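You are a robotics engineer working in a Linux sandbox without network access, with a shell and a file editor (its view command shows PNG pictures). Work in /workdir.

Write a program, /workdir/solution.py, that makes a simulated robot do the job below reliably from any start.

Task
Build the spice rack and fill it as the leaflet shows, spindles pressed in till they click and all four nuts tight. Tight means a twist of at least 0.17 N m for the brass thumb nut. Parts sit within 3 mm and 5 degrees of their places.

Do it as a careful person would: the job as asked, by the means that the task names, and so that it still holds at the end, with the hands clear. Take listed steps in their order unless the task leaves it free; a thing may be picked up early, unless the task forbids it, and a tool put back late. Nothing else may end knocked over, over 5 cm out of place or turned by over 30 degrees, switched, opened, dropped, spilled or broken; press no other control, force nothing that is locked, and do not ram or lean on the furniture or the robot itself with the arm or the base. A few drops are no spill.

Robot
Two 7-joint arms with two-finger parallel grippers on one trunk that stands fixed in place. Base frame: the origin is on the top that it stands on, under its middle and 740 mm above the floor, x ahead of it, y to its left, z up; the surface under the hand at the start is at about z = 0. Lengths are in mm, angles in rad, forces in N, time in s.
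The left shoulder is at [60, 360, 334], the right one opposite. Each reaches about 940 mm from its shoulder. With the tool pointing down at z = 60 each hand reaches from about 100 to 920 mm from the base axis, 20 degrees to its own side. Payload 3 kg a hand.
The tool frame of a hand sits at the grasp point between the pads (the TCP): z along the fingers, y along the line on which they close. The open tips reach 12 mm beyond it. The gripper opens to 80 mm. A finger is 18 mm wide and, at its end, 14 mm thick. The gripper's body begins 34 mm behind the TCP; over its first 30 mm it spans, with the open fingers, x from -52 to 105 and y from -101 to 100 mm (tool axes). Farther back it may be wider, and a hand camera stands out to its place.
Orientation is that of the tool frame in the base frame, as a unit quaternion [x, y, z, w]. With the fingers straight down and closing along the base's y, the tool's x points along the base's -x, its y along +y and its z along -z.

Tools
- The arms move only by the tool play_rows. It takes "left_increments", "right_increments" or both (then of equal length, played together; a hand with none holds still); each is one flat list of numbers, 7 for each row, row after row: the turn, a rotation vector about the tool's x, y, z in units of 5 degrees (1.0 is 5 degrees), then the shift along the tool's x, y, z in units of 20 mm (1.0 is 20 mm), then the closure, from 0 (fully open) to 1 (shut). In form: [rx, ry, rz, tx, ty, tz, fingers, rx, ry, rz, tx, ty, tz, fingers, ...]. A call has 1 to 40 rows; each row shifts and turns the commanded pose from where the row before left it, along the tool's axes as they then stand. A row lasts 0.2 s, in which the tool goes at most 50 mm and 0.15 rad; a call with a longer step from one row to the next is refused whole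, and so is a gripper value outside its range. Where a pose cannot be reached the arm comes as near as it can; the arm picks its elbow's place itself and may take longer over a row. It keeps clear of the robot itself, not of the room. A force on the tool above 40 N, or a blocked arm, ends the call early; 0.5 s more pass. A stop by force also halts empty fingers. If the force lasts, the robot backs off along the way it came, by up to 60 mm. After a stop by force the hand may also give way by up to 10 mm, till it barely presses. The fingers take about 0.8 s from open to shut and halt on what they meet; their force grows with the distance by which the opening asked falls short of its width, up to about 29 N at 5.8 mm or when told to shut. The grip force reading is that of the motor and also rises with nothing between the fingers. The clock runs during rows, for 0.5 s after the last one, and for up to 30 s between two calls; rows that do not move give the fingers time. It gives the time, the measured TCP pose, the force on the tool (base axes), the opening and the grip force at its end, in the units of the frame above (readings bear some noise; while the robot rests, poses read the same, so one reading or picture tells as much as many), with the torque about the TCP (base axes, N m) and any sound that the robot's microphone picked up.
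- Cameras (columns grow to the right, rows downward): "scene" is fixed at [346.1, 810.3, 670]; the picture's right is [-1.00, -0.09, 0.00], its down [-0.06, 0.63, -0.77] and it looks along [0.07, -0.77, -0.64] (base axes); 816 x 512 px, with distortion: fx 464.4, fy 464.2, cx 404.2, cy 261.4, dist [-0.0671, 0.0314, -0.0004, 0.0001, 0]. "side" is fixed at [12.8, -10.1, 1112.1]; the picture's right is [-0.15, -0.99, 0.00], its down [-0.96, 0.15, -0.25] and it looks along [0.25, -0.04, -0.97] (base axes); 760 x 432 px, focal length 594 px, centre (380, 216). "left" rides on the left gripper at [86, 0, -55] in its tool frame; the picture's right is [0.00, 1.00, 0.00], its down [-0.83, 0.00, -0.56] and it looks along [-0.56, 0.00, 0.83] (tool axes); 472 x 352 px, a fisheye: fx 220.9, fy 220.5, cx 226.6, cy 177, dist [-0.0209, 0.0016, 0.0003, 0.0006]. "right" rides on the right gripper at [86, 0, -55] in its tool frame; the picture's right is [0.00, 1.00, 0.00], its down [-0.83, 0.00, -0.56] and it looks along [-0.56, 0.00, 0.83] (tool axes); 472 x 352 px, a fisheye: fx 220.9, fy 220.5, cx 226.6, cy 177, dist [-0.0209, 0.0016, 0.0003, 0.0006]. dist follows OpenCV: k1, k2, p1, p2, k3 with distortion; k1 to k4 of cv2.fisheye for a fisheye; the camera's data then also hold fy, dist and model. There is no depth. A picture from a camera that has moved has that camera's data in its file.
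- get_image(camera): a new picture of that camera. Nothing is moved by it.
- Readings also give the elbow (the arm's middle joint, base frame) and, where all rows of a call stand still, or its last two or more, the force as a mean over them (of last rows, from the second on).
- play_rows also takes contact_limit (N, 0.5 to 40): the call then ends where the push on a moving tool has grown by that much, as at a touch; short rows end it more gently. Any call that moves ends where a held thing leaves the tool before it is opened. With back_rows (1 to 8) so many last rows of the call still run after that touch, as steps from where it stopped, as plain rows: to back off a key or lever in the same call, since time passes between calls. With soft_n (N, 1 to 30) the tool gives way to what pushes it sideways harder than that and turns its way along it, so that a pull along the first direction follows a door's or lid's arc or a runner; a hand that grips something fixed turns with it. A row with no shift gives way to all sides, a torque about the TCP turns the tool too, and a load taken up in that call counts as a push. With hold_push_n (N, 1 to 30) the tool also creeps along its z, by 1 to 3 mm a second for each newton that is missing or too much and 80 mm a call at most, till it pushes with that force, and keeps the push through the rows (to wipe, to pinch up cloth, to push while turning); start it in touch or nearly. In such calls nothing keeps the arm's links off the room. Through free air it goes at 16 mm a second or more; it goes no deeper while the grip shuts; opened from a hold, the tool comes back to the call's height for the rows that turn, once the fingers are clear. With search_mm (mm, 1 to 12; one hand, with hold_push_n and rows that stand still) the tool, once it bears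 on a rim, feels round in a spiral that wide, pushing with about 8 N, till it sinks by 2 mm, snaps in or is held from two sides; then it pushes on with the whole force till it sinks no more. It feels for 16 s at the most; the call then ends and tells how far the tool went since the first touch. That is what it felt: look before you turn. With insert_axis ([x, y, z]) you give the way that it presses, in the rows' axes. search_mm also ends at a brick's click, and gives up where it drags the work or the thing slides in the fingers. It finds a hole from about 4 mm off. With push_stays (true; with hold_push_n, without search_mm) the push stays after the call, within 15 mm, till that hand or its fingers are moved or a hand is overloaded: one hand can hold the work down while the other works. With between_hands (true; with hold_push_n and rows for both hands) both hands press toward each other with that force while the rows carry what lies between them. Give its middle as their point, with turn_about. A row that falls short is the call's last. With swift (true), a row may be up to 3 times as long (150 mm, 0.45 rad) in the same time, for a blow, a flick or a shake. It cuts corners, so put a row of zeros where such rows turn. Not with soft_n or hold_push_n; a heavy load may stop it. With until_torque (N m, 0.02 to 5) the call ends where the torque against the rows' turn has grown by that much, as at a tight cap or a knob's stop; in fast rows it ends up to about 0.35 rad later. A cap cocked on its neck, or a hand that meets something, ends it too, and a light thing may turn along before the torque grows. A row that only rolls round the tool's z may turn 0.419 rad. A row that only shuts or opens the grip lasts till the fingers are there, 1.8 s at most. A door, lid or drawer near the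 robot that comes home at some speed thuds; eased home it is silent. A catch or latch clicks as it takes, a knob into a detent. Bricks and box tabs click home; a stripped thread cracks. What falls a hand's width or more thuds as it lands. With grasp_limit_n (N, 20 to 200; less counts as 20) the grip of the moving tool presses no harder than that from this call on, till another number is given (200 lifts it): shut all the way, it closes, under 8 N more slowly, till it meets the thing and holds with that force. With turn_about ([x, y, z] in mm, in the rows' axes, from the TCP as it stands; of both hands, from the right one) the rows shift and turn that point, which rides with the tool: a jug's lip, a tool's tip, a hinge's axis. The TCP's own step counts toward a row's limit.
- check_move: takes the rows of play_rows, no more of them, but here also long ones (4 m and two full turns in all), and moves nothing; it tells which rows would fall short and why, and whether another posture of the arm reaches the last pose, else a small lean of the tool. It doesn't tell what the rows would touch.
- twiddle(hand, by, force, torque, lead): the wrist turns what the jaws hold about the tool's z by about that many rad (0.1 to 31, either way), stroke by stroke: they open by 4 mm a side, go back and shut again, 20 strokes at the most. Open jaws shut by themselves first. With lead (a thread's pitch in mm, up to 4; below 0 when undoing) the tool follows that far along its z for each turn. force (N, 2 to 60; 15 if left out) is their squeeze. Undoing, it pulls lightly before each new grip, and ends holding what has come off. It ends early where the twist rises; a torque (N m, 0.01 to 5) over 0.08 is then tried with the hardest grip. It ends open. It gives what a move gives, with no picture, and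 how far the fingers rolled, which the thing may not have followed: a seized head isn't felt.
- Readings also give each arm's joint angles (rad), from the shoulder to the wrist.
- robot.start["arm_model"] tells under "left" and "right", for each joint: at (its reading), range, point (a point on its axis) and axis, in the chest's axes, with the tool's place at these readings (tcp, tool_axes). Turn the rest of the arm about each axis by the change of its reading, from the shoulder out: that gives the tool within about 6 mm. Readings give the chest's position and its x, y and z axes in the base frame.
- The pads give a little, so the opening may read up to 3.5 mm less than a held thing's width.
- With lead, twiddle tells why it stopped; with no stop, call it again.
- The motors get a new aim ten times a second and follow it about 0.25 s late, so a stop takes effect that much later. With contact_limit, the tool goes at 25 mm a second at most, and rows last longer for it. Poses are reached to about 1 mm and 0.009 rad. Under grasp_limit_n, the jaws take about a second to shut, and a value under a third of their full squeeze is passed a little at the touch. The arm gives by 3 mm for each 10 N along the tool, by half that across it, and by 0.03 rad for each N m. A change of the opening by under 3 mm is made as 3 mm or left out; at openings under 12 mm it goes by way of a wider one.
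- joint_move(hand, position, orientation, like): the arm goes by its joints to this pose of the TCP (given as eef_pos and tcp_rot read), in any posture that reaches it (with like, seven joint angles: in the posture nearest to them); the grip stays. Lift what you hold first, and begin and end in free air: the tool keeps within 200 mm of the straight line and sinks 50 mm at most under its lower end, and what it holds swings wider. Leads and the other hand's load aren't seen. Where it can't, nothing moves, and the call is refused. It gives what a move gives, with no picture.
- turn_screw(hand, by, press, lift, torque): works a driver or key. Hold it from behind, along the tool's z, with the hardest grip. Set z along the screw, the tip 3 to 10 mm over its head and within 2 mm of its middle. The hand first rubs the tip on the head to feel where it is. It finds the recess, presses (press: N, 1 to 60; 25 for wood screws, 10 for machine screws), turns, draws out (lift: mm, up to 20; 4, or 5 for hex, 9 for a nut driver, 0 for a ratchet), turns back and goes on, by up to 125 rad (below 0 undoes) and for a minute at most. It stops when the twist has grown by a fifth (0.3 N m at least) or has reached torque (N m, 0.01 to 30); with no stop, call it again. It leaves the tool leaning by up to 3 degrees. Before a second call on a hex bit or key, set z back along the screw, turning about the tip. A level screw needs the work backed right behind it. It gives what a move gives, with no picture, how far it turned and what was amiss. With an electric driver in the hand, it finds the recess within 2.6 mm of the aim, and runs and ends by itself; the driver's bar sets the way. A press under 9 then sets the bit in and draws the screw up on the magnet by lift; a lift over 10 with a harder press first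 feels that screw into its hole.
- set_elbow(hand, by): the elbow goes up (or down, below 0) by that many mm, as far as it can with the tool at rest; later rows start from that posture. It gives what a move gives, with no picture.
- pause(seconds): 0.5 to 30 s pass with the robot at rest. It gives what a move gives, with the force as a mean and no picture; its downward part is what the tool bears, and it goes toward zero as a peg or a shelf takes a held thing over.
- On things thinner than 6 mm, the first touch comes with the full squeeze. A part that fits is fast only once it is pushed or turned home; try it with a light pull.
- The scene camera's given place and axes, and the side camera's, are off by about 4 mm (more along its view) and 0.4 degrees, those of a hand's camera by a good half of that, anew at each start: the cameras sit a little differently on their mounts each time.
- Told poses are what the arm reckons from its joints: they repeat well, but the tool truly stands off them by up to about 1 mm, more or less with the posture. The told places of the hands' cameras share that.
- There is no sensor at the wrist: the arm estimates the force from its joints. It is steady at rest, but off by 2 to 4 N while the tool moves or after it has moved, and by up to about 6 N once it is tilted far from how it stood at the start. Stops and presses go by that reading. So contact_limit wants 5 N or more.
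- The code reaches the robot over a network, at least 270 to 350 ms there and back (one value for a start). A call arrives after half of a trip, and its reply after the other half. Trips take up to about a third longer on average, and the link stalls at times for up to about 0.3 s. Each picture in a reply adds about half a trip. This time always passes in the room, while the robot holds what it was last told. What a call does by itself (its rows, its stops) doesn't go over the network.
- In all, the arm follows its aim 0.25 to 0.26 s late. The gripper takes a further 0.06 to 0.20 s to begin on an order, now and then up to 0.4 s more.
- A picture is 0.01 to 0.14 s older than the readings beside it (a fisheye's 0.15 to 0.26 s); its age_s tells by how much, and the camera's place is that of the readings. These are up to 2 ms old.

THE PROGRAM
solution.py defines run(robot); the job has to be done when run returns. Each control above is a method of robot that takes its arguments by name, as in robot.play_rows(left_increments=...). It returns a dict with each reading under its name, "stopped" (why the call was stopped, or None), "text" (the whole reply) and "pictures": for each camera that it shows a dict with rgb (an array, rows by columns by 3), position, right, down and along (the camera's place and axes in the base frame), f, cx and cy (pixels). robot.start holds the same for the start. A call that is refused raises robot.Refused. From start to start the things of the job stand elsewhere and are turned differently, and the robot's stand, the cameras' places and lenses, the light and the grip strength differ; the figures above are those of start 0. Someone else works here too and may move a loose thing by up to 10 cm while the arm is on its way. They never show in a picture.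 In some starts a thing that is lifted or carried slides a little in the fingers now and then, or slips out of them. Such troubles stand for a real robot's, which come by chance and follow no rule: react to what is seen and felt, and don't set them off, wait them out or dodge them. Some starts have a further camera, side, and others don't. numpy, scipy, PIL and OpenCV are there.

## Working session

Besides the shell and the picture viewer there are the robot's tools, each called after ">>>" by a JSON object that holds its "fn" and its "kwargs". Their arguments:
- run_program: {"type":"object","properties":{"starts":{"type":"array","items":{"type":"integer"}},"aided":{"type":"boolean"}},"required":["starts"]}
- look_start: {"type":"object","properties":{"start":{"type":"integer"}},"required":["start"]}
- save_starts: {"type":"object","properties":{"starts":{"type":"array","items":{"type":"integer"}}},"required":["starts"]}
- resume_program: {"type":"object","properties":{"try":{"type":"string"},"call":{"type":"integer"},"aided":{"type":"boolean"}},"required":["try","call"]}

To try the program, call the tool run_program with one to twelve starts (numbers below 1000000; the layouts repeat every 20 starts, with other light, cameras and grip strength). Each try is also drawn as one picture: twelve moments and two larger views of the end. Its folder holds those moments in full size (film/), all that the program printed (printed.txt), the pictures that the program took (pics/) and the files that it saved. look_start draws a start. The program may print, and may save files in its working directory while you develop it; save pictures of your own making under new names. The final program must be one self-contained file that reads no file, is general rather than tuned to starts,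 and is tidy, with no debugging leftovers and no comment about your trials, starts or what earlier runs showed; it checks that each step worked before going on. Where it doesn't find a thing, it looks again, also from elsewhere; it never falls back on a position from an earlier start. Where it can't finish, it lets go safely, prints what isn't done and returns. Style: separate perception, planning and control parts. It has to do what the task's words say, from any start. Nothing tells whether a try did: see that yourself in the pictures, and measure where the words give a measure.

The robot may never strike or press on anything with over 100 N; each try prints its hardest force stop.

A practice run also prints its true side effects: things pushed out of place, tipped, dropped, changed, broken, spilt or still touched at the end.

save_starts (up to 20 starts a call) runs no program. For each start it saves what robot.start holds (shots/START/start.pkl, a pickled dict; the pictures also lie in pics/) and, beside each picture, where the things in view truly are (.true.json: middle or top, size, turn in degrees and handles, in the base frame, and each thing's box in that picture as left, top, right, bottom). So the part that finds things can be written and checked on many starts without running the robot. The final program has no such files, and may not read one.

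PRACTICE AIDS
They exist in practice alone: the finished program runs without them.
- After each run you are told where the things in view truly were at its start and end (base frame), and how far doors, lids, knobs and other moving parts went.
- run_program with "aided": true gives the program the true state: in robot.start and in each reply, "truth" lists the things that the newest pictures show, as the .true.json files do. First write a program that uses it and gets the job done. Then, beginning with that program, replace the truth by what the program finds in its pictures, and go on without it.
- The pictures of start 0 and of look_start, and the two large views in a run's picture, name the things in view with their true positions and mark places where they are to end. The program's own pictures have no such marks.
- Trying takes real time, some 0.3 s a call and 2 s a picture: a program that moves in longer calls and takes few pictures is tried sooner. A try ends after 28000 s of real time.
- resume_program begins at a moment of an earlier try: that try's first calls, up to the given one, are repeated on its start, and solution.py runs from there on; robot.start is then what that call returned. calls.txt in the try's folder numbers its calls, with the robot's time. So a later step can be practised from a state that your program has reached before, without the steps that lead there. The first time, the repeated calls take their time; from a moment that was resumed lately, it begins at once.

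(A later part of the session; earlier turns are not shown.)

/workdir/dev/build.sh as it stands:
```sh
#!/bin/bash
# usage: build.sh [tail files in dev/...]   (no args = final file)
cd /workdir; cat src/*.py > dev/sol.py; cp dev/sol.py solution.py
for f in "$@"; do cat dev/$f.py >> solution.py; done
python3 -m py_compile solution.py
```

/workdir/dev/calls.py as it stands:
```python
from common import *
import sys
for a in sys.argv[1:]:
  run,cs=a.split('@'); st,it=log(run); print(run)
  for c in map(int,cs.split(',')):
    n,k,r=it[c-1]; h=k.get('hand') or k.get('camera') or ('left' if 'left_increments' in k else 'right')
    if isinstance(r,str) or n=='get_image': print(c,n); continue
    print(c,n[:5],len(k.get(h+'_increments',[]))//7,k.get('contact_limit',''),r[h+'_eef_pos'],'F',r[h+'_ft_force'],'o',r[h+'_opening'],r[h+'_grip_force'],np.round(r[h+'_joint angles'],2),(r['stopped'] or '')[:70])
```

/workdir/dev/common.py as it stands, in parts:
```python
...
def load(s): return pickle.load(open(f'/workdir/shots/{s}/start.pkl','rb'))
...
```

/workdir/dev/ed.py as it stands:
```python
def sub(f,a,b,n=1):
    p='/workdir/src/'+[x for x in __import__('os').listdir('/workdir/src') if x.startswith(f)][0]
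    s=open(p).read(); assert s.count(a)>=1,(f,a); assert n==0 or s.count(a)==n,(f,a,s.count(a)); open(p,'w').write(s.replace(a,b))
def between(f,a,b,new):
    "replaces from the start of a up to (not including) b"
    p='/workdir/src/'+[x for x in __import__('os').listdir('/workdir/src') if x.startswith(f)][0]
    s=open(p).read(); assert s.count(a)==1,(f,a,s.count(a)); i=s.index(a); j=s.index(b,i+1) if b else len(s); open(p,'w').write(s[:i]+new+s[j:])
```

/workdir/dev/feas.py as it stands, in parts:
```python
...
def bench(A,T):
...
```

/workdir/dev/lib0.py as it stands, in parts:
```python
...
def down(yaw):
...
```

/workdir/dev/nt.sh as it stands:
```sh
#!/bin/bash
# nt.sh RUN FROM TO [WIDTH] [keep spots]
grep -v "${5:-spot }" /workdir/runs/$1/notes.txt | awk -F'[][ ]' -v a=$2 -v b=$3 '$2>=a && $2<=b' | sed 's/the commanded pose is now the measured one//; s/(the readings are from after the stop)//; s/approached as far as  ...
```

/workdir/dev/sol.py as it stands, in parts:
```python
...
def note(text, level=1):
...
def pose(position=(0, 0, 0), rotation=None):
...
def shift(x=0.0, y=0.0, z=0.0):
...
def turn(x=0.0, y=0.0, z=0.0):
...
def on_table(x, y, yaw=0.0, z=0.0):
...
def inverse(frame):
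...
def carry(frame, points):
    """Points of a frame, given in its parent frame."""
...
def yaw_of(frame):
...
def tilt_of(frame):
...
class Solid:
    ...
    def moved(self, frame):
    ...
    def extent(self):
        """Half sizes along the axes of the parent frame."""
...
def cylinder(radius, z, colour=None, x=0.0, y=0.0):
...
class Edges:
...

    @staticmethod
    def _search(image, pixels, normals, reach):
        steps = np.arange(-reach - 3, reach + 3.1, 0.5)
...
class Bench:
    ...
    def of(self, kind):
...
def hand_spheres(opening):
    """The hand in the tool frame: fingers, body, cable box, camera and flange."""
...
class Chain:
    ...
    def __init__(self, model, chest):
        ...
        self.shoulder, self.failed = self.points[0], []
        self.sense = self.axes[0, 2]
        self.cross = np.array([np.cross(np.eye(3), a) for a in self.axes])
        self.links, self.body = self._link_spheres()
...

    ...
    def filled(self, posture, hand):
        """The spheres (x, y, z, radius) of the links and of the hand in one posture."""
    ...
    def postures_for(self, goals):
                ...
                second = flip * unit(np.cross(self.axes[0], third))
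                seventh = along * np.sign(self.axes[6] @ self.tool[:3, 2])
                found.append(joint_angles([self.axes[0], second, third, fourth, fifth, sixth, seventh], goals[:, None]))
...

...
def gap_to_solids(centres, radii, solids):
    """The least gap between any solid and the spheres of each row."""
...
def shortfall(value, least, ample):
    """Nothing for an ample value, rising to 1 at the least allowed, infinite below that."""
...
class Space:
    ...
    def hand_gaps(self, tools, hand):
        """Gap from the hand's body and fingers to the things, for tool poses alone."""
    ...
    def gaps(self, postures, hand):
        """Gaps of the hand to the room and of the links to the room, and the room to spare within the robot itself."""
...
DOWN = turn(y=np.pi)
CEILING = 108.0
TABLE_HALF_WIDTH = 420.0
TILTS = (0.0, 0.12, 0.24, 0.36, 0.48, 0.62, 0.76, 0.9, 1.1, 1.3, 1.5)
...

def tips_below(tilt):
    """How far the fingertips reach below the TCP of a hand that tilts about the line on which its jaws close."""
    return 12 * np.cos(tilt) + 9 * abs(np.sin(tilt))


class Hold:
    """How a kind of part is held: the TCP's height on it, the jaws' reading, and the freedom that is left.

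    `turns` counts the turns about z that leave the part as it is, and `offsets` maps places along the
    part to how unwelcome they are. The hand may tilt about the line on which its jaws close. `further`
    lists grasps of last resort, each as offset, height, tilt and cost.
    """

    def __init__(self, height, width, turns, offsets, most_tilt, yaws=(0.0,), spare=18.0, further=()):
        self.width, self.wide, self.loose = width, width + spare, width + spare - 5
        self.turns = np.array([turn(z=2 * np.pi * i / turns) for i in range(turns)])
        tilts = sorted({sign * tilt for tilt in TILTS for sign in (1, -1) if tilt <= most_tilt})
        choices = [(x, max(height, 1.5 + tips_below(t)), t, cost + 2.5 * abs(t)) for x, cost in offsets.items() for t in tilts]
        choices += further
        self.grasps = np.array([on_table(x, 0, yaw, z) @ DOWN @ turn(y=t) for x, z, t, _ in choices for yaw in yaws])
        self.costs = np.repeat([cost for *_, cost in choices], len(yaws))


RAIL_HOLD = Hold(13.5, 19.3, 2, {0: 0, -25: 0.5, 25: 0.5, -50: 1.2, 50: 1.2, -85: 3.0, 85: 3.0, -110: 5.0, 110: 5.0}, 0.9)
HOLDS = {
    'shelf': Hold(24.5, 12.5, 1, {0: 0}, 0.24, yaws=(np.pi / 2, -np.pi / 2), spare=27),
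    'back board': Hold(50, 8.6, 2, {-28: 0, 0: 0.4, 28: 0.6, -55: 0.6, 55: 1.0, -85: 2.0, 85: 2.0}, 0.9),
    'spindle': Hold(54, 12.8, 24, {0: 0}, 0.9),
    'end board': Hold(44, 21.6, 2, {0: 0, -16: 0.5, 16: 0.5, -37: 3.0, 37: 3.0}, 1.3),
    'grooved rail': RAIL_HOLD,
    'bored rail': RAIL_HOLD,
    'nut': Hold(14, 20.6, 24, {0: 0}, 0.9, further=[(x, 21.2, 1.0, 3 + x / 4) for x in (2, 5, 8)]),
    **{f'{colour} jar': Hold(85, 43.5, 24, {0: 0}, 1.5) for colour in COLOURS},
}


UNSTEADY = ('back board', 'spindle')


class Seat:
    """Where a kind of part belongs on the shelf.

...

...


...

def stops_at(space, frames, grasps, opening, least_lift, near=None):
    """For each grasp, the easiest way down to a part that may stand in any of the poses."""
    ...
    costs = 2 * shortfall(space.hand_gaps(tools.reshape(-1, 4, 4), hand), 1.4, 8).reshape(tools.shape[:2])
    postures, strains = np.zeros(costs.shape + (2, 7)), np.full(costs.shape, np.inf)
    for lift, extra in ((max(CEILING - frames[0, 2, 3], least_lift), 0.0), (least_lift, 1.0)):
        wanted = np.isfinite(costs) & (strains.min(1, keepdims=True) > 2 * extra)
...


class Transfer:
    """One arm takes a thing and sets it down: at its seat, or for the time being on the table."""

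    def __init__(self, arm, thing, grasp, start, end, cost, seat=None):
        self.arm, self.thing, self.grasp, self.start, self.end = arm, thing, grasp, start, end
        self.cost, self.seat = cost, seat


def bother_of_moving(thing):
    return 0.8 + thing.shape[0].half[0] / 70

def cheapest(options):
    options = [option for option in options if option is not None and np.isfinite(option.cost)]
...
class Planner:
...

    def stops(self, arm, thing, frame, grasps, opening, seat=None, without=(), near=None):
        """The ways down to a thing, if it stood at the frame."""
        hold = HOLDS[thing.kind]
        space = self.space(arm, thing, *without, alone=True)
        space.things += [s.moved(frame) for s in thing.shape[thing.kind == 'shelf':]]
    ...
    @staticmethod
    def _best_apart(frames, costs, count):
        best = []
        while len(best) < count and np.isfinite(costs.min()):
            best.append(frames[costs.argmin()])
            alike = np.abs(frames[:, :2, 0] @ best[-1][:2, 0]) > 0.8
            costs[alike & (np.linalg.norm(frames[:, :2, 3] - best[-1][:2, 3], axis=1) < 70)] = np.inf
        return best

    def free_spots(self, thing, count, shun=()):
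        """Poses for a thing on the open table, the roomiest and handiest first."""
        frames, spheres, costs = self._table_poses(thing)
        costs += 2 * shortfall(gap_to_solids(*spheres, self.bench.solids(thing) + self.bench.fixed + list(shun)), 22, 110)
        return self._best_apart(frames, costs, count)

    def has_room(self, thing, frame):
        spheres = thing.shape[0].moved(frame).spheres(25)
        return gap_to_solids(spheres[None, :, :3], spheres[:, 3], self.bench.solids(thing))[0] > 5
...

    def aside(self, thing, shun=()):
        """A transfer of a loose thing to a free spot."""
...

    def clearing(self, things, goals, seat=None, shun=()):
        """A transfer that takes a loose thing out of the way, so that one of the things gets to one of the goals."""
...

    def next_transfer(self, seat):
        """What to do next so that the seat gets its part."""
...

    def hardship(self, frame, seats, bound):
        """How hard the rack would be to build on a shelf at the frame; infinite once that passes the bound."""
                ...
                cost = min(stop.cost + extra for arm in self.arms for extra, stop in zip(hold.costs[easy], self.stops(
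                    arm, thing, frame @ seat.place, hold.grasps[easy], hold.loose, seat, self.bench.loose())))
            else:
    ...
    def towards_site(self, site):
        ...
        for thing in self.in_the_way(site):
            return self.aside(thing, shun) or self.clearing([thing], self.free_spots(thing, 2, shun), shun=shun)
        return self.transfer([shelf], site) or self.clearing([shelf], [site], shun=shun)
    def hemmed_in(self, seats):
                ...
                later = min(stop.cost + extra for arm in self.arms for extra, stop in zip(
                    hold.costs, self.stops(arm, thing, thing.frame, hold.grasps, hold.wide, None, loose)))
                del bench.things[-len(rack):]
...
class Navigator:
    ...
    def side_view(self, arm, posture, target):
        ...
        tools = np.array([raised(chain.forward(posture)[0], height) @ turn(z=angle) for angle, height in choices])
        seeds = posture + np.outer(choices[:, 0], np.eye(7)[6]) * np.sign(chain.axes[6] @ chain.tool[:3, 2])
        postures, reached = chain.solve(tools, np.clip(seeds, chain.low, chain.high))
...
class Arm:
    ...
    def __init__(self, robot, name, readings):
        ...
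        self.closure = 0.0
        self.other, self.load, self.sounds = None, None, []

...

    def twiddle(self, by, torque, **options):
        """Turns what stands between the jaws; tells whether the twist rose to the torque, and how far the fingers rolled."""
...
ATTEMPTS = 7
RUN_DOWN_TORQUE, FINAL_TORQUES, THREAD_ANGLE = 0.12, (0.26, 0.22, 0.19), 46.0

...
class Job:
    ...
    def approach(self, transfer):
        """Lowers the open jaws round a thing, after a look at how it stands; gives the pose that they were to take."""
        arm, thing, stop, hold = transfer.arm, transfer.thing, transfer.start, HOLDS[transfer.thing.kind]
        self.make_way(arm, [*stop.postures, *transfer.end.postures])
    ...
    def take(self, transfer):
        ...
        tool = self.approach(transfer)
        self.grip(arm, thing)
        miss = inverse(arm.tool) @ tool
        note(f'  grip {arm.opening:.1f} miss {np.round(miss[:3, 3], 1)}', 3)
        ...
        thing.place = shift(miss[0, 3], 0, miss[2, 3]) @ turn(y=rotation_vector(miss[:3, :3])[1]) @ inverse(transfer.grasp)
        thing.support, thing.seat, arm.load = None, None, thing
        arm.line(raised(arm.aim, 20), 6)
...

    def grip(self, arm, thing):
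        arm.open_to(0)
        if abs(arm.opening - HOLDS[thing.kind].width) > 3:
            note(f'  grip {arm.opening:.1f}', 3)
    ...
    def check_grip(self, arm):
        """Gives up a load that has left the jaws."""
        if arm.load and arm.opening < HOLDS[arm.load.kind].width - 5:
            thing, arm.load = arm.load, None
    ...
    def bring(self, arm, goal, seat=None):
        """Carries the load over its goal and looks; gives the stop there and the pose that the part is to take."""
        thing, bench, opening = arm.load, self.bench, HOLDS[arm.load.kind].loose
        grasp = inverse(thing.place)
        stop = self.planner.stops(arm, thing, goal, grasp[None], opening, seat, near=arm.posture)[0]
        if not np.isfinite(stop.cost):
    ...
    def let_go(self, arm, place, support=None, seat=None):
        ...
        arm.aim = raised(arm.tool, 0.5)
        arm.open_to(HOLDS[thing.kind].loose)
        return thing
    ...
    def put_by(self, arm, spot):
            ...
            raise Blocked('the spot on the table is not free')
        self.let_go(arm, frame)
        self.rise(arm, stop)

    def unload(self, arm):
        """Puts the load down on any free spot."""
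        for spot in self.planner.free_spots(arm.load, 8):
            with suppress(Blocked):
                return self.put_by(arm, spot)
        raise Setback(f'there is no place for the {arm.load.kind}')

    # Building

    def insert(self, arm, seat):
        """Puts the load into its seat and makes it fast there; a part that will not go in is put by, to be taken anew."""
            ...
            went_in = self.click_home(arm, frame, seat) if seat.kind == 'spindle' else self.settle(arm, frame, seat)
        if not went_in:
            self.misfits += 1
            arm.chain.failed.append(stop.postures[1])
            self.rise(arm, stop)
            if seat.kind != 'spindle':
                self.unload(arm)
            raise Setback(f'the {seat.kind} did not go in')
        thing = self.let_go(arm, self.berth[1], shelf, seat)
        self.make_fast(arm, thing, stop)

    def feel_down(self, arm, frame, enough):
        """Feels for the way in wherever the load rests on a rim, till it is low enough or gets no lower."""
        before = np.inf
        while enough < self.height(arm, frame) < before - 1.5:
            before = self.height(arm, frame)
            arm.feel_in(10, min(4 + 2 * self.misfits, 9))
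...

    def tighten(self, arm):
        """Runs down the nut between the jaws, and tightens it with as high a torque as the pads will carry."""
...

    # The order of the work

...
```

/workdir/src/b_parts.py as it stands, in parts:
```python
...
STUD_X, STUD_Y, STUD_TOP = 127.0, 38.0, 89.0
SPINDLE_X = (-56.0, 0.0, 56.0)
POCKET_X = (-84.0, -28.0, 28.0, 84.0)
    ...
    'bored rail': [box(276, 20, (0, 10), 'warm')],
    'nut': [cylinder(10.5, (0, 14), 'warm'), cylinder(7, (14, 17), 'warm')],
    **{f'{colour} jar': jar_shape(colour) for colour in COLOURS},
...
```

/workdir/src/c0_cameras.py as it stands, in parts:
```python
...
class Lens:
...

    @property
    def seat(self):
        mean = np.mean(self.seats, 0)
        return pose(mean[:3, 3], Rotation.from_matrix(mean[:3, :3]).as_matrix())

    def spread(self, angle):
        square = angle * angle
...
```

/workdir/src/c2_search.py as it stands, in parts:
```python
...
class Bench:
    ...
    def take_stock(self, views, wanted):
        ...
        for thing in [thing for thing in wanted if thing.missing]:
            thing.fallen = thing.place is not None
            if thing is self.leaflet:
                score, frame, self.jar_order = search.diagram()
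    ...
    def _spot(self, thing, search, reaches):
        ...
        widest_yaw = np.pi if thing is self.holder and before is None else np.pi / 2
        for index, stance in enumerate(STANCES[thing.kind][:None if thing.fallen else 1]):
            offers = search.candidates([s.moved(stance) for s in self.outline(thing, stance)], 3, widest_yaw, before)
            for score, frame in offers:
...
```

```bash
cd /workdir/dev && python3 - <<'E'
from ed import *
sub('c2','thing.fallen = thing.place is not None\n','thing.fallen = thing.place is not None and len(STANCES[thing.kind]) > 1\n')
between('f_','def tips_below','class Seat:','''def tips_below(tilt):
    """How far the fingertips reach below the TCP of a hand that tilts about the line on which its jaws close."""
    return 12 * np.cos(tilt) + 9 * np.abs(np.sin(tilt))


def spins(count):
    return [turn(z=2 * np.pi * i / count) for i in range(count)]


def flips(height):
    return spins(2) + [spin @ shift(z=height) @ turn(x=np.pi) for spin in spins(2)]


def righting_grasps(radius, height):
    """Grasps that reach past a round part's axis just so far that they also take it where it lies."""
    grasps = []
    for tilt in TILTS[5:]:
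        offset = 1.5 + tips_below(np.pi / 2 - tilt) - radius
        grasps += [(side * offset, height + offset / np.tan(tilt), side * tilt, 2 + abs(tilt - 0.8)) for side in (1, -1)]
    return grasps


class Hold:
    """How a kind of part is held: the TCP's height on it, the jaws' reading, and the freedom that is left.

    `turns` are the motions that leave the part as it is, and `offsets` maps places along the part to how
    unwelcome they are. The hand may tilt about the line on which its jaws close. `further` lists grasps
    of last resort, each as offset, height, tilt and cost. All of it refers to the part in the stance.
    """

    def __init__(self, height, width, turns, offsets, most_tilt, yaws=(0.0,), spare=18.0, further=(), stance=np.eye(4)):
        self.width, self.wide, self.loose, self.turns = width, width + spare, width + spare - 5, np.array(turns)
        tilts = sorted({sign * tilt for tilt in TILTS for sign in (1, -1) if tilt <= most_tilt})
        choices = [(x, max(height, 1.5 + tips_below(t)), t, cost + 2.5 * abs(t)) for x, cost in offsets.items() for t in tilts]
        choices += further
        self.grasps = inverse(stance) @ [on_table(x, 0, yaw, z) @ DOWN @ turn(y=t) for x, z, t, _ in choices for yaw in yaws]
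        self.costs = np.repeat([cost for *_, cost in choices], len(yaws))


RAIL_HOLD = Hold(13.5, 19.3, spins(2), {0: 0, -25: 0.5, 25: 0.5, -50: 1.2, 50: 1.2, -85: 3.0, 85: 3.0, -110: 5.0, 110: 5.0}, 0.9)
HOLDS = {
    'shelf': Hold(24.5, 12.5, spins(1), {0: 0}, 0.24, yaws=(np.pi / 2, -np.pi / 2), spare=27),
    'back board': Hold(50, 8.6, flips(60), {-28: 0, 0: 0.4, 28: 0.6, -55: 0.6, 55: 1.0, -85: 2.0, 85: 2.0}, 1.1),
    'spindle': Hold(54, 12.8, spins(24), {0: 0}, 0.9, further=righting_grasps(6.5, 48)),
    'end board': Hold(44, 21.6, flips(50), {0: 0, -16: 0.5, 16: 0.5, -37: 3.0, 37: 3.0}, 1.3),
    'grooved rail': RAIL_HOLD,
    'bored rail': RAIL_HOLD,
    'nut': Hold(14, 20.6, spins(24), {0: 0}, 0.9, further=righting_grasps(10.5, 8) + [(x, 21.2, 1.0, 3 + x / 4) for x in (2, 5, 8)]),
    **{jar: Hold(85, 43.5, spins(24), {0: 0}, 1.5) for jar in JARS},
}
FLAT_HOLDS = {
    'back board': Hold(13.5, 59.6, flips(60), {0: 0, -20: 0.5, 20: 0.5}, 0.9, stance=STANCES['back board'][FLAT]),
    'end board': Hold(16.5, 49.6, flips(50), {-28: 0, 28: 0, 0: 1.0}, 0.9, stance=STANCES['end board'][FLAT]),
}
UNSTEADY = ('back board', 'spindle')


def hold_for(thing):
    return FLAT_HOLDS[thing.kind] if thing.kind in BOARDS and thing.stance == FLAT else HOLDS[thing.kind]


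''')
between('f_','def stops_at','    postures, strains = np.zeros(costs','''def stops_at(space, frames, grasps, opening, lifts, near=None):
    """For each grasp, the easiest way down to a part that may stand in any of the poses; the first lift is preferred."""
    hand = hand_spheres(opening)
    tools = frames @ grasps[:, None]
    tilts = np.arccos(np.clip(-tools[..., 2, 2], -1, 1))
    sound = (np.abs(tools[..., 2, 1]) < 0.1) & (tilts < 1.55) & (tools[..., 2, 3] > tips_below(tilts) - 1)
    costs = np.full(sound.shape, np.inf)
    if sound.any():
        costs[sound] = 2 * shortfall(space.hand_gaps(tools[sound], hand), 1.4, 8)
''')
sub('f_','for lift, extra in ((max(CEILING - frames[0, 2, 3], least_lift), 0.0), (least_lift, 1.0)):','for lift, extra in zip(lifts, (0.0, 1.0)):')
between('f_','class Transfer:','def bother_of','''class Transfer:
    """One arm takes a thing to a goal: its seat, or for the time being a spot on the table."""

    def __init__(self, arm, thing, grasp, start, end, cost, goal, seat=None):
        self.arm, self.thing, self.grasp, self.start, self.end = arm, thing, grasp, start, end
        self.cost, self.goal, self.seat, self.hold = cost, goal, seat, hold_for(thing)


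''')
between('f_','    def stops(self','    @staticmethod\n    def _best_apart','''    def stops(self, arm, thing, hold, frame, grasps, opening, seat=None, without=(), near=None):
        """The ways down to a thing, if it stood at the frame."""
        space = self.space(arm, thing, *without, alone=True)
        solids = [solid.moved(frame) for solid in thing.shape]
        space.things += solids[thing.kind == 'shelf':]
        least_lift = max(seat.entry + 14, 36) if seat else 36
        full_lift = CEILING - min(solid.frame[2, 3] - solid.extent[2] for solid in solids)
        found = stops_at(space, frame @ hold.turns, grasps, opening, (max(full_lift, least_lift), least_lift), near)
        if seat and seat.kind == 'nut':
            for stop, grasp in zip(found, grasps):
                stop.cost += self._twirling(space, stop, grasp) if np.isfinite(stop.cost) else 0
        return found

    @staticmethod
    def _twirling(space, stop, grasp):
        """The strain of turning the hand all round over a stud; a hand that leans has to come again for that."""
        if not can_twirl(grasp):
            return 4.0 if tilt_of(DOWN @ grasp) > 0.55 else np.inf
        postures = np.tile(stop.postures[1], (16, 1))
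        postures[:, 6] = np.linspace(space.chain.low[6], space.chain.high[6], 16)
        of_hand, _, spare = space.gaps(postures, hand_spheres(36))
        return float(shortfall(of_hand.min(), 1.0, 1.5) + 1.5 * shortfall(spare.min(), 6, 35))

    def transfer(self, things, goal, seat=None, without=()):
        """The easiest way for one arm to bring one of the things straight to the goal."""
        hold, best = hold_for(things[0]), None
        on_stud = seat and seat.kind == 'nut' and things[0].seat is seat
        for low, high in ((-1, 0.0),) if on_stud else ((-1, 0.65), (0.65, 1.7), (1.7, np.inf)):
            chosen = np.flatnonzero((hold.costs > low) & (hold.costs <= high))
            for arm in self.arms:
                if not len(chosen) or best and best.cost < low + 0.6:
                    continue
                ends = self.stops(arm, things[0], hold, goal, hold.grasps[chosen], hold.loose, seat, without)
                usable = [(i, end) for i, end in zip(chosen, ends) if hold.costs[i] + end.cost < (best.cost if best else np.inf)]
                for thing in things if usable else ():
                    grasps = hold.grasps[[i for i, _ in usable]]
                    starts = self.stops(arm, thing, hold, thing.frame, grasps, hold.wide, thing.seat, without)
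                    best = cheapest([best] + [
                        Transfer(arm, thing, hold.grasps[i], start, end, hold.costs[i] + start.cost + end.cost, goal, seat)
                        for (i, end), start in zip(usable, starts)])
        return best

    def _table_poses(self, thing, stance=UPRIGHT):
        """Footings for a thing on the table before the robot, the spheres that it fills there, and how unhandy each is."""
        if stance != UPRIGHT:
            yaws = np.arange(-4, 4) * np.pi / 4
        else:
            yaws = [0.0] if thing.shape[0].is_round else yaw_of(thing.frame) + np.arange(-6, 6) * np.pi / 12
        frames = np.array([on_table(x, y, yaw) for yaw in yaws for x in range(160, 560, 20) for y in range(-400, 401, 20)])
        bulk = max(thing.shape, key=lambda solid: solid.half.prod())
        spheres = bulk.moved(STANCES[thing.kind][stance]).spheres(25)
        centres = spheres[:, :3] @ frames[:, :3, :3].transpose(0, 2, 1) + frames[:, None, :3, 3]
        reach = np.array([np.linalg.norm(frames[:, :2, 3] - arm.chain.shoulder[:2], axis=1) for arm in self.arms])
        costs = ((np.maximum(330 - reach, 0) + np.maximum(reach - 640, 0)).sum(0) / 100
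                 + np.linalg.norm(frames[:, :2, 3] - (330, 0), axis=1) / 700)
        kept = (np.abs(centres[..., 1]) + spheres[:, 3]).max(1) < TABLE_HALF_WIDTH
        return frames[kept], (centres[kept], spheres[:, 3]), costs[kept]

''')
between('f_','    def _best_apart','    def has_room','''    def _best_apart(frames, costs, count):
        best = []
        while len(best) < count and np.isfinite(costs.min()):
            best.append(frames[costs.argmin()])
            alike = np.abs(frames[:, :2, 0] @ best[-1][:2, 0]) > 0.8
            costs[alike & (np.linalg.norm(frames[:, :2, 3] - best[-1][:2, 3], axis=1) < 70)] = np.inf
        return best

    def free_spots(self, thing, stance, count, shun=()):
        """Poses for a thing in a stance on the open table, the roomiest and handiest first."""
        frames, spheres, costs = self._table_poses(thing, stance)
        costs += 2 * shortfall(gap_to_solids(*spheres, self.bench.solids(thing) + self.bench.fixed + list(shun)), 22, 110)
        return [frame @ STANCES[thing.kind][stance] for frame in self._best_apart(frames, costs, count)]

''')
between('f_','    def aside(','    def clearing(','''    def aside(self, thing, shun=(), stance=None):
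        """A transfer of a loose thing to a free spot, in the stance that it has unless another is given."""
        best = None
        for spot in self.free_spots(thing, thing.stance if stance is None else stance, 5, shun):
            best = cheapest([best, self.transfer([thing], spot)])
            if best and best.end.cost < 1.5:
                break
        return best

    def relay(self, things, goal, seat, bound, stance=UPRIGHT):
        """A first leg to a free spot from where the thing can be brought to the goal, if both cost less than the bound."""
        best, turns = None, spins(1 if stance == UPRIGHT else 2)
        for spot in self.free_spots(things[0], stance, 6):
            for frame in [pose(spot[:3, 3]) @ spin @ inverse(pose(spot[:3, 3])) @ spot for spin in turns]:
                second = self.transfer([Thing(things[0].kind, frame)], goal, seat, things[:len(things) == 1])
                first = second and second.cost < bound - 1.5 and self.transfer(things, frame)
                if first and first.cost + second.cost + 1.5 < bound:
                    best, bound = first, first.cost + second.cost + 1.5
                    if second.start.cost < 1.5 and first.end.cost < 1.5:
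                        return best
        return best

''')
between('f_','    def next_transfer','    def hardship','''    def righting(self, thing, seat):
        """A transfer that gets a toppled part a step nearer to its seat."""
        stance = ON_END if thing.kind in BOARDS and thing.stance == FLAT else UPRIGHT
        if stance == UPRIGHT and thing.kind in ('nut', *UNSTEADY):
            goals = [self.bench.shelf.frame @ seat.place]
            direct = self.transfer([thing], goals[0], seat)
        else:
            goals, seat = self.free_spots(thing, stance, 2), None
            direct = self.aside(thing, stance=stance)
        if not goals or direct and direct.start.cost < 3:
            return direct
        return (self.relay([thing], goals[0], seat, direct.cost if direct else np.inf, thing.stance) or direct
                or self.clearing([thing], goals[:1] + self.free_spots(thing, thing.stance, 2), seat))

    def next_transfer(self, seat):
        """What to do next so that the seat gets its part."""
        things = [thing for thing in self.bench.of(seat.kind) if not thing.fitted and not thing.missing]
        things = [thing for thing in things if thing.support is self.bench.shelf] or things
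        for thing in [thing for thing in things if thing.stance != UPRIGHT]:
            things.remove(thing)
            transfer = self.righting(thing, seat)
            if transfer:
                return transfer
        if not things:
            return None
        goal = self.bench.shelf.frame @ seat.place
        direct = self.transfer(things, goal, seat)
        if direct and (direct.cost < 3 or direct.thing.seat is seat) or seat.kind in UNSTEADY:
            return direct or self.clearing(things, [goal], seat)
        return (self.relay(things, goal, seat, direct.cost if direct else np.inf) or direct
                or self.clearing(things, [goal] + self.free_spots(things[0], UPRIGHT, 2), seat))

''')
sub('f_','arm, thing, frame @ seat.place, hold.grasps[easy]','arm, thing, hold, frame @ seat.place, hold.grasps[easy]')
sub('f_','self.free_spots(thing, 2, shun)','self.free_spots(thing, thing.stance, 2, shun)')
sub('f_','''                hold = HOLDS[thing.kind]
                rack''','''                hold = hold_for(thing)
                rack''')
sub('f_','self.stops(arm, thing, thing.frame, hold.grasps, hold.wide, None, loose)','self.stops(arm, thing, hold, thing.frame, hold.grasps, hold.wide, None, loose)')
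sub('f_','def cheapest(options):','''def can_twirl(grasp):
    return tilt_of(DOWN @ grasp) < 0.11


def cheapest(options):''')
E
```

```text
(no output)
```

```bash
cd /workdir/dev && python3 - <<'E'
from ed import *
between('f_','    def relay(','    def clearing(','''    def relay(self, things, goal, seat, bound, stance=UPRIGHT):
        """A first leg to a free spot from where the thing can be brought to the goal, if both cost less than the bound."""
        best = None
        for spot in self.free_spots(things[0], stance, 6 if stance == UPRIGHT else 10):
            second = self.transfer([Thing(things[0].kind, spot)], goal, seat, things)
            first = second and second.cost < bound - 1.5 and self.transfer(things, spot)
            if first and first.cost + second.cost + 1.5 < bound:
                best, bound = first, first.cost + second.cost + 1.5
                if second.start.cost < 1.5 and first.end.cost < 1.5:
                    break
        return best

''')
sub('f_','alike = np.abs(frames[:, :2, 0] @ best[-1][:2, 0]) > 0.8','alike = frames[:, :2, 0] @ best[-1][:2, 0] > 0.8')
sub('f_','''        bulk = max(thing.shape, key=lambda solid: solid.half.prod())
        spheres = bulk.moved''','''        spheres = thing.bulk.moved''')
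sub('f_','spheres = thing.shape[0].moved(frame).spheres(25)','spheres = thing.bulk.moved(frame).spheres(25)')
sub('b_','''    @property
    def stance(self):''','''    @property
    def bulk(self):
        return max(self.shape, key=lambda solid: solid.half.prod())

    @property
    def stance(self):''')
sub('c2','''        for index, stance in enumerate(STANCES[thing.kind][:None if thing.fallen else 1]):
''','''        for index in range(len(STANCES[thing.kind])) if thing.fallen else [was]:
            stance = STANCES[thing.kind][index]
''')
sub('d_','        self.sense = self.axes[0, 2]\n','        self.sense, self.roll_sense = self.axes[0, 2], np.sign(self.axes[6] @ self.tool[:3, 2])\n')
sub('d_','seventh = along * np.sign(self.axes[6] @ self.tool[:3, 2])','seventh = along * self.roll_sense')
sub('f_','* np.sign(chain.axes[6] @ chain.tool[:3, 2])','* chain.roll_sense')
sub('g_','self.other, self.load, self.sounds = None, None, []','self.other, self.load, self.hold, self.sounds = None, None, None, []')
between('g_','    def twiddle(',None,'''    def quarter_roll(self):
        """Turns the hand about its own axis, the way that the wrist has more room."""
        way = np.sign(self.chain.low[6] + self.chain.high[6] - 2 * self.posture[6]) * self.chain.roll_sense
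        self.line(self.aim @ turn(z=way * np.pi / 2))

    def twiddle(self, by, torque, **options):
        """Turns what stands between the jaws; tells why that was stopped, if it was, and how far the fingers rolled."""
        reply = self.call('twiddle', hand=self.name, by=by, torque=torque, **options)
        self.aim, self.closure = self.tool, 1 - self.opening / 80
        return reply['stopped'] or '', abs(float(reply.get('fingers rolled') or 0))
''')
# ---- job
sub('h_','RUN_DOWN_TORQUE, FINAL_TORQUES, THREAD_ANGLE = 0.12, (0.26, 0.22, 0.19), 46.0','RUN_DOWN_TORQUE, FINAL_TORQUES, THREAD_LEAD = 0.12, (0.26, 0.22, 0.2), 1.0')
sub('h_','transfer.start, HOLDS[transfer.thing.kind]','transfer.start, transfer.hold')
sub('h_','''        self.grip(arm, thing)
        miss''','''        self.grip(transfer)
        miss''')
sub('h_','thing.support, thing.seat, arm.load = None, None, thing','thing.support, thing.seat, arm.load, arm.hold = None, None, thing, transfer.hold')
sub('h_','''    def grip(self, arm, thing):
        arm.open_to(0)
        if abs(arm.opening - HOLDS[thing.kind].width) > 3:''','''    def grip(self, transfer):
        arm, thing = transfer.arm, transfer.thing
        arm.open_to(0)
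        if abs(arm.opening - transfer.hold.width) > 3:''')
sub('h_','arm.opening < HOLDS[arm.load.kind].width - 5','arm.opening < arm.hold.width - 5')
sub('h_','thing, bench, opening = arm.load, self.bench, HOLDS[arm.load.kind].loose','thing, bench, opening = arm.load, self.bench, arm.hold.loose')
sub('h_','self.planner.stops(arm, thing, goal,','self.planner.stops(arm, thing, arm.hold, goal,')
sub('h_','arm.open_to(HOLDS[thing.kind].loose)','arm.open_to(arm.hold.loose)')
sub('h_','self.let_go(arm, frame)\n','self.let_go(arm, spot)\n')
between('h_','    def unload(','    # Building','''    def unload(self, arm):
        """Puts the load down on any free spot, upright if it stands well so."""
        stances = range(len(STANCES[arm.load.kind]))
        for stance in stances[::-1] if arm.load.kind == 'spindle' else stances:
            for spot in self.planner.free_spots(arm.load, stance, 8):
                with suppress(Blocked):
                    return self.put_by(arm, spot)
        raise Setback(f'there is no place for the {arm.load.kind}')

''')
between('h_','        if not went_in:','    def feel_down','''        if not went_in:
            self.misfits += 1
            arm.load.fallen = True
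            arm.chain.failed.append(stop.postures[1])
            self.rise(arm, stop)
            if seat.kind not in UNSTEADY or self.misfits % 3 == 0:
                self.unload(arm)
            raise Setback(f'the {seat.kind} did not go in')
        grasp = inverse(arm.load.place)
        thing = self.let_go(arm, self.berth[1], shelf, seat)
        if seat.kind != 'nut' or can_twirl(grasp):
            self.make_fast(arm, thing, stop)
        self.rise(arm, stop)

''')
between('h_','    def tighten(','    # The order of the work','''    def run_down(self, arm, nut):
        """Turns the nut between the jaws till it bears on the rail, with the hand following it down."""
        middle, stopped = arm.tool[:2, 3], ''
        for _ in range(4):
            left = nut.place[2, 3] - nut.seat.place[2, 3]
            stopped, angle = arm.twiddle(min(2 * np.pi * left / THREAD_LEAD + 6, 16.0), RUN_DOWN_TORQUE, lead=THREAD_LEAD)
            nut.place = raised(nut.place, -min(angle / (2 * np.pi) * THREAD_LEAD, left))
            note(f'  nut {angle:.1f} {np.round(arm.tool[:3, 3] - (*middle, nut.frame[2, 3] + NUT_HEIGHT), 1)}', 3)
            across = np.zeros(2) if stopped else np.clip(middle - arm.tool[:2, 3], -3, 3)
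            arm.line(shift(*across, nut.frame[2, 3] + NUT_HEIGHT - arm.tool[2, 3]) @ arm.aim)
            if stopped:
                break
        if 'twist' not in stopped or nut.place[2, 3] > nut.seat.place[2, 3] + 2:
            raise Setback('the nut did not run down')

    @staticmethod
    def tighten(arm):
        """Tightens the nut between the jaws with as high a torque as the pads will carry."""
        for torque in FINAL_TORQUES:
            stopped, _ = arm.twiddle(0.45, torque, force=60.0)
            if 'twist' in stopped:
                return
            if stopped:
                break
            arm.open_to(36)
            arm.quarter_roll()
        raise Setback('the nut did not come tight')

    def make_fast(self, arm, thing, stop):
        """Finishes a step whose part is in its seat, between the jaws."""
        if thing.kind == 'nut':
            with blaming(arm, stop):
                self.run_down(arm, thing)
                self.tighten(arm)
        thing.place, thing.fitted = thing.seat.place, True
        self.filled.append(thing.seat)

    def carry_out(self, transfer):
        note(f'{transfer.thing.kind} by {transfer.arm.name} cost {transfer.cost:.1f} stance {transfer.thing.stance} tilt {tilt_of(DOWN @ transfer.start.frame @ transfer.grasp):.1f}>{tilt_of(DOWN @ transfer.end.frame @ transfer.grasp):.1f} x {transfer.grasp[0, 3]:.0f}' + ('' if transfer.seat else f' to {np.round(transfer.end.frame[:2, 3])}'), 2)
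        arm, thing = transfer.arm, transfer.thing
        if thing.kind == 'nut' and thing.seat and thing.seat is transfer.seat:
            with blaming(arm, transfer.start):
                self.approach(transfer)
                self.grip(transfer)
            self.make_fast(arm, thing, transfer.start)
            return self.rise(arm, transfer.start)
        with blaming(arm, transfer.start):
            self.take(transfer)
        if transfer.seat:
            self.insert(arm, transfer.seat)
        else:
            self.put_by(arm, transfer.goal)

''')
sub('b_','SPINDLE_X = (','NUT_HEIGHT = 14.0\nSPINDLE_X = (')
sub('b_',"[cylinder(10.5, (0, 14), 'warm'), cylinder(7, (14, 17), 'warm')]","[cylinder(10.5, (0, NUT_HEIGHT), 'warm'), cylinder(7, (NUT_HEIGHT, 17), 'warm')]")
sub('f_',"'nut': Hold(14, 20.6","'nut': Hold(NUT_HEIGHT, 20.6")
E
./build.sh devlog; ./nt.sh 025_start19 440 545 190
```

```text
[449 1308s] grip 20.3 miss [0.2 0.6 0.1]
[457 1320s] load z -2.0 pitch -0.0 0.51>0.65 n37
[457 1320s] TRUE shelf [-0. 0.4 0.5] tilt 0 yaw 0.2
[460 1327s] down [0.1 0.1 5.5]
[462 1389s] twiddle: rolled: 16.005 | strokes: 7
[462 1389s] nut 16.0 [-0.8 -0.2 -1.2]
[464 1450s] twiddle: rolled: 16.005 | strokes: 7
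[464 1450s] nut 32.0 [-1.2 1.2 -2.8]
[466 1486s] twiddle: rolled: 5.655 | strokes: 5 | stopped: torque
[466 1486s] nut 37.7 [-1.7 0.9 -3.4]
[467 1498s] twiddle: rolled: 0.035 | strokes: 2 | stopped: torque
[468 1500s] nut by left cost 19.7 tilt 1.0 x 8 to [160. 40.]
[473 1514s] TRUE nut [0.1 0.1 0.5] tilt 0
[476 1519s] grip 19.4 miss [-0.3 0.1 -0.4]
[478 1522s] SETBACK the left arm finds no way
[479 1536s] SETBACK the left arm finds no way
[483 1554s] REFUSED joint_move it found no way there; nothing moved
[484 1561s] play_rows: left hand out of reach, : row 27 (row 27: the arm would meet the robot's body; short by 7.0 mm and 0.017 rad)
[485 1563s] SETBACK the left hand did not get there: out of reach
[485 1563s] SETBACK the left arm finds no way
[489 1580s] TRUE held nut [ 2.8 -0.8 -0.9] tilt 0
[489 1580s] load z -10.8 pitch 0.0 0.00>0.55 n20
[492 1586s] play_rows: the left forearm leant on something, up to 46 N | hardest press of base, trunk or arm so far: 44 N | stopped in row 3 (left hand): the arm was blocked (forearm on some
[492 1586s] down [-0.1 1.1 17.1]
[493 1588s] play_rows: hardest press of base, trunk or arm so far: 44 N
[493 1588s] SETBACK the left arm finds no way
[494 1596s] play_rows: left hand out of reach, : row 3 (row 3: the arm would meet the robot's body; short by 13.0 mm and 0.0 rad) | hardest press of base, trunk or arm so far: 44 N
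[495 1598s] joint_move: hardest press of base, trunk or arm so far: 44 N
[496 1598s] TRUE held nut [ 2.1 -0.9 -0.5] tilt 0
[496 1598s] load z -10.8 pitch 0.0 0.00>0.55 n20
[497 1599s] play_rows: hardest press of base, trunk or arm so far: 44 N
[498 1601s] play_rows: hardest press of base, trunk or arm so far: 44 N
[499 1603s] play_rows: the left forearm leant on something, up to 42 N | hardest press of base, trunk or arm so far: 44 N | stopped in row 4 (left hand): the arm was blocked (forearm on some
[499 1603s] down [-0.1 1.4 17.3]
[500 1604s] play_rows: hardest press of base, trunk or arm so far: 44 N
[500 1604s] SETBACK the left arm finds no way
[501 1608s] play_rows: left hand out of reach, : row 2 (row 2: the arm would meet the robot's body; short by 3.0 mm and 0.0 rad) | hardest press of base, trunk or arm so far: 44 N
[502 1610s] joint_move: hardest press of base, trunk or arm so far: 44 N
[503 1610s] TRUE held nut [ 2.7 -0.7 -0.2] tilt 0
[503 1610s] load z -10.9 pitch 0.0 0.00>0.55 n20
[504 1611s] play_rows: hardest press of base, trunk or arm so far: 44 N
[505 1613s] play_rows: hardest press of base, trunk or arm so far: 44 N
[506 1616s] play_rows: the left forearm leant on something, up to 43 N | hardest press of base, trunk or arm so far: 44 N | stopped in row 4 (left hand): the arm was blocked (forearm on some
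[506 1616s] down [ 0.1 1.9 17.6]
[507 1617s] play_rows: hardest press of base, trunk or arm so far: 44 N
[507 1617s] SETBACK the left arm finds no way
[508 1624s] play_rows: left hand out of reach, : row 2 (row 2: the arm would meet the robot's body; short by 3.0 mm and 0.0 rad) | hardest press of base, trunk or arm so far: 44 N
[509 1626s] joint_move: hardest press of base, trunk or arm so far: 44 N
[510 1626s] TRUE held nut [ 2.9 -1. -0.3] tilt 0
[510 1626s] load z -11.0 pitch 0.0 0.00>0.55 n20
[511 1628s] play_rows: hardest press of base, trunk or arm so far: 44 N
[512 1630s] play_rows: hardest press of base, trunk or arm so far: 44 N
[513 1632s] play_rows: the left forearm leant on something, up to 44 N | hardest press of base, trunk or arm so far: 44 N | stopped in row 4 (left hand): the arm was blocked (forearm on some
[513 1632s] down [-0.3 0.9 17.5]
[514 1633s] play_rows: hardest press of base, trunk or arm so far: 44 N
[515 1641s] play_rows: left hand out of reach, : row 3 (row 3: the arm would meet the robot's body; short by 13.0 mm and 0.0 rad) | hardest press of base, trunk or arm so far: 44 N
[516 1643s] joint_move: hardest press of base, trunk or arm so far: 44 N
[517 1644s] play_rows: left hand out of reach, : row 1 (row 1: the arm would meet the robot's body; short by 13.0 mm and 0.0 rad) | hardest press of base, trunk or arm so far: 44 N
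[518 1645s] joint_move: hardest press of base, trunk or arm so far: 44 N
[519 1645s] TRUE held nut [ 2. -0.7 -0.2] tilt 1
[519 1645s] load z -11.1 pitch 0.0 0.00>0.55 n20
[520 1647s] play_rows: hardest press of base, trunk or arm so far: 44 N
[521 1649s] play_rows: hardest press of base, trunk or arm so far: 44 N
[522 1651s] play_rows: the left forearm leant on something, up to 52 N | hardest press of base, trunk or arm so far: 49 N | stopped in row 3 (left hand): the arm was blocked (forearm on some
[522 1651s] down [-0.4 1.6 17.6]
[523 1652s] play_rows: hardest press of base, trunk or arm so far: 49 N
[524 1659s] play_rows: left hand out of reach, : row 2 (row 2: the arm would meet the robot's body; short by 3.0 mm and 0.0 rad) | hardest press of base, trunk or arm so far: 49 N
[525 1660s] joint_move: hardest press of base, trunk or arm so far: 49 N
[526 1661s] play_rows: left hand out of reach, : row 1 (row 1: the arm would meet the robot's body; short by 14.0 mm and 0.0 rad) | hardest press of base, trunk or arm so far: 49 N
[527 1663s] joint_move: hardest press of base, trunk or arm so far: 49 N
[528 1663s] TRUE held nut [ 2.3 -0.9 -0.5] tilt 1
[528 1663s] load z -11.0 pitch 0.0 0.00>0.55 n20
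[529 1665s] play_rows: hardest press of base, trunk or arm so far: 49 N
[530 1667s] play_rows: hardest press of base, trunk or arm so far: 49 N
[531 1669s] play_rows: the left forearm leant on something, up to 43 N | hardest press of base, trunk or arm so far: 49 N | stopped in row 4 (left hand): the arm was blocked (forearm on some
[531 1669s] down [ 0.1 1.9 17.5]
[532 1670s] play_rows: hardest press of base, trunk or arm so far: 49 N
[533 1684s] play_rows: left hand out of reach, : row 2 (row 2: the arm would meet the robot's body; short by 3.0 mm and 0.0 rad) | hardest press of base, trunk or arm so far: 49 N
[534 1685s] joint_move: hardest press of base, trunk or arm so far: 49 N
```

```bash
cd /workdir/dev && cat gaps.py; python3 calls.py 025_start19@469,470,471,472,474,475,476,477,478,479,480,481,482,484,485,486,487,488,490,491,492 | cut -c1-200; python3 plot.py 19; ls runs 2>/dev/null; ls ../runs/025_start19 ../runs/025_start19/film
```

```text
from common import *
import sol,sys
from sol import *
def arms_at(run,c):
    st,it=log(run); rd=dict(st)
    class R: start=st
    A={h:sol.Arm(R,h,rd) for h in('left','right')}; A['left'].other=A['right']; A['right'].other=A['left']
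    for n,k,r in it[:c]:
        if not isinstance(r,str): rd.update(r)
    n,k,r=it[c-1]
    return A[k.get('hand') or ('left' if 'left_increments' in k else 'right')],it
def parts(arm,q=None):
    ch=arm.chain; q=arm.posture if q is None else q; S=ch.filled(q,hand_spheres(arm.opening)); L=np.append(ch.links,[6]*(len(S)-len(ch.links))); out=[]
    for nm,sl,m in [('stand%d'%i,s,L>=2) for i,s in enumerate(ch.stand)]+[('pole%d'%i,s,L>=1) for i,s in enumerate(POLE)]+[('ostand%d'%i,s,L>=2) for i,s in enumerate(arm.other.chain.stand)]:
        d=np.where(m,sl.distance(S[:,:3])-S[:,3],999); out.append((d.min(),nm,L[d.argmin()],np.round(S[d.argmin()])))
    for nm,O,m in (('inner',S[L<=1],L>=4),('other',arm.other.body(),L>=0)):
        d=np.where(m,(np.linalg.norm(S[:,None,:3]-O[:,:3],axis=-1)-O[:,3]).min(1)-S[:,3],999); out.append((d.min(),nm,L[d.argmin()],np.round(S[d.argmin()])))
    return ' | '.join('%s %.0f L%d %s'%(n,g,l,p) for g,n,l,p in sorted(out,key=lambda o:o[0])[:3])
if __name__=='__main__':
  for a in sys.argv[1:]:
    run,c=a.split('@'); arm,it=arms_at(run,int(c))
    print(a,arm.name,np.round(arm.tool[:3,3]),np.round(arm.posture,2),'\n    ',parts(arm))
025_start19
469 play_ 1  [258.4, 24.4, 127.9] F [-0.1, 0.3, -0.7] o 38.9 0.0 [ 0.18 -0.06  0.87  2.76  0.15  0.41 -1.35] 
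470 joint 0  [326.9, 166.3, 172.7] F [-1.6, -1.5, 0.9] o 38.9 0.1 [-0.09 -0.32  0.73  2.77  0.37  0.89 -1.19] 
471 joint 0  [298.5, 357.4, 102.7] F [0.7, -1.0, 1.9] o 38.9 0.2 [-0.52 -0.05  0.46  2.83  0.19  0.96 -0.59] 
472 joint 0  [148.0, 436.4, 57.3] F [3.1, 0.2, 0.3] o 38.9 0.0 [-0.88  0.22  0.11  2.89  0.    1.03  0.03] 
474 play_ 1  [148.5, 436.3, 57.4] F [3.0, 0.1, 0.2] o 38.9 0.0 [-0.87  0.22  0.11  2.89  0.    1.03  0.03] 
475 play_ 4 12 [148.3, 437.2, 21.1] F [0.2, -0.5, 1.7] o 38.9 0.1 [-0.87  0.38  0.09  2.85 -0.02  0.91  0.04] 
476 play_ 1  [148.3, 437.1, 21.2] F [0.3, -0.4, 1.8] o 19.4 24.1 [-0.87  0.38  0.09  2.85 -0.02  0.91  0.04] 
477 play_ 4  [148.7, 437.2, 41.1] F [1.6, 0.7, -1.5] o 19.4 24.0 [-0.87  0.29  0.09  2.88 -0.01  0.97  0.04] 
478 play_ 1  [148.9, 437.1, 57.0] F [1.4, 1.2, -1.7] o 19.4 24.2 [-0.86  0.22  0.1   2.89  0.    1.03  0.03] 
479 play_ 6  [148.9, 437.0, 134.8] F [1.4, 0.8, -2.9] o 19.4 24.1 [-0.85 -0.13  0.1   2.94  0.04  1.32  0.  ] 
480 joint 0  [408.4, 367.0, 188.4] F [0.5, 1.1, -2.0] o 19.4 24.1 [-0.12 -0.28 -0.12  2.81  0.81  0.84  0.03] 
481 joint 0  [509.5, 231.8, 321.0] F [1.5, 1.7, -1.3] o 19.4 24.0 [ 0.6  -0.42 -0.33  2.68  1.58  0.36  0.07] 
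482 joint 0  [440.1, 211.4, 291.7] F [2.7, 0.9, -1.0] o 19.4 25.0 [ 1.14 -0.78 -0.85  2.83  1.89  0.16 -0.06] 
484 play_ 30  [259.9, 121.0, 191.7] F [3.5, -0.9, -1.7] o 19.4 23.7 [ 1.66 -1.13 -1.27  3.04  1.82 -0.06  0.22] 
485 joint 0  [440.6, 211.5, 292.3] F [0.1, -0.9, -2.3] o 19.4 24.0 [ 1.15 -0.78 -0.85  2.82  1.89  0.14 -0.06] 
486 joint 0  [363.3, 147.3, 357.8] F [1.8, 0.6, -1.9] o 19.4 23.6 [ 1.62 -1.36 -0.9   2.79  2.01 -0.38 -0.05] 
487 joint 0  [212.0, 26.0, 202.2] F [3.0, 0.0, -0.2] o 19.4 24.1 [ 2.11 -1.05 -1.46  2.85  2.28  0.14 -0.38] 
488 joint 0  [160.2, 47.3, 56.8] F [0.9, -0.4, 0.5] o 19.4 24.1 [ 2.64 -0.82 -2.09  2.87  2.66  0.59 -0.87] 
490 play_ 1  [160.3, 47.2, 56.9] F [2.4, -1.1, 0.6] o 19.4 24.1 [ 2.64 -0.82 -2.09  2.87  2.66  0.59 -0.87] 
491 play_ 3 12 [160.2, 47.3, 31.4] F [2.2, -0.9, 0.6] o 19.4 24.1 [ 2.71 -0.9  -2.21  2.83  2.62  0.62 -0.93] 
492 play_ 6 8 [158.9, 47.4, 38.3] F [2.1, 0.1, -2.9] o 19.4 24.2 [ 2.69 -0.88 -2.18  2.84  2.64  0.62 -0.92] stopped in row 3 (left hand): the arm was blocked (forearm on somethin
../runs/025_start19:
calls.txt
film
film.png
log.stream
notes.txt
pics
printed.txt
solution.py
states.stream

../runs/025_start19/film:
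00_0s.png
01_38s.png
02_94s.png
03_153s.png
04_242s.png
05_336s.png
06_518s.png
07_797s.png
08_993s.png
09_1179s.png
10_1486s.png
11_1685s.png
```

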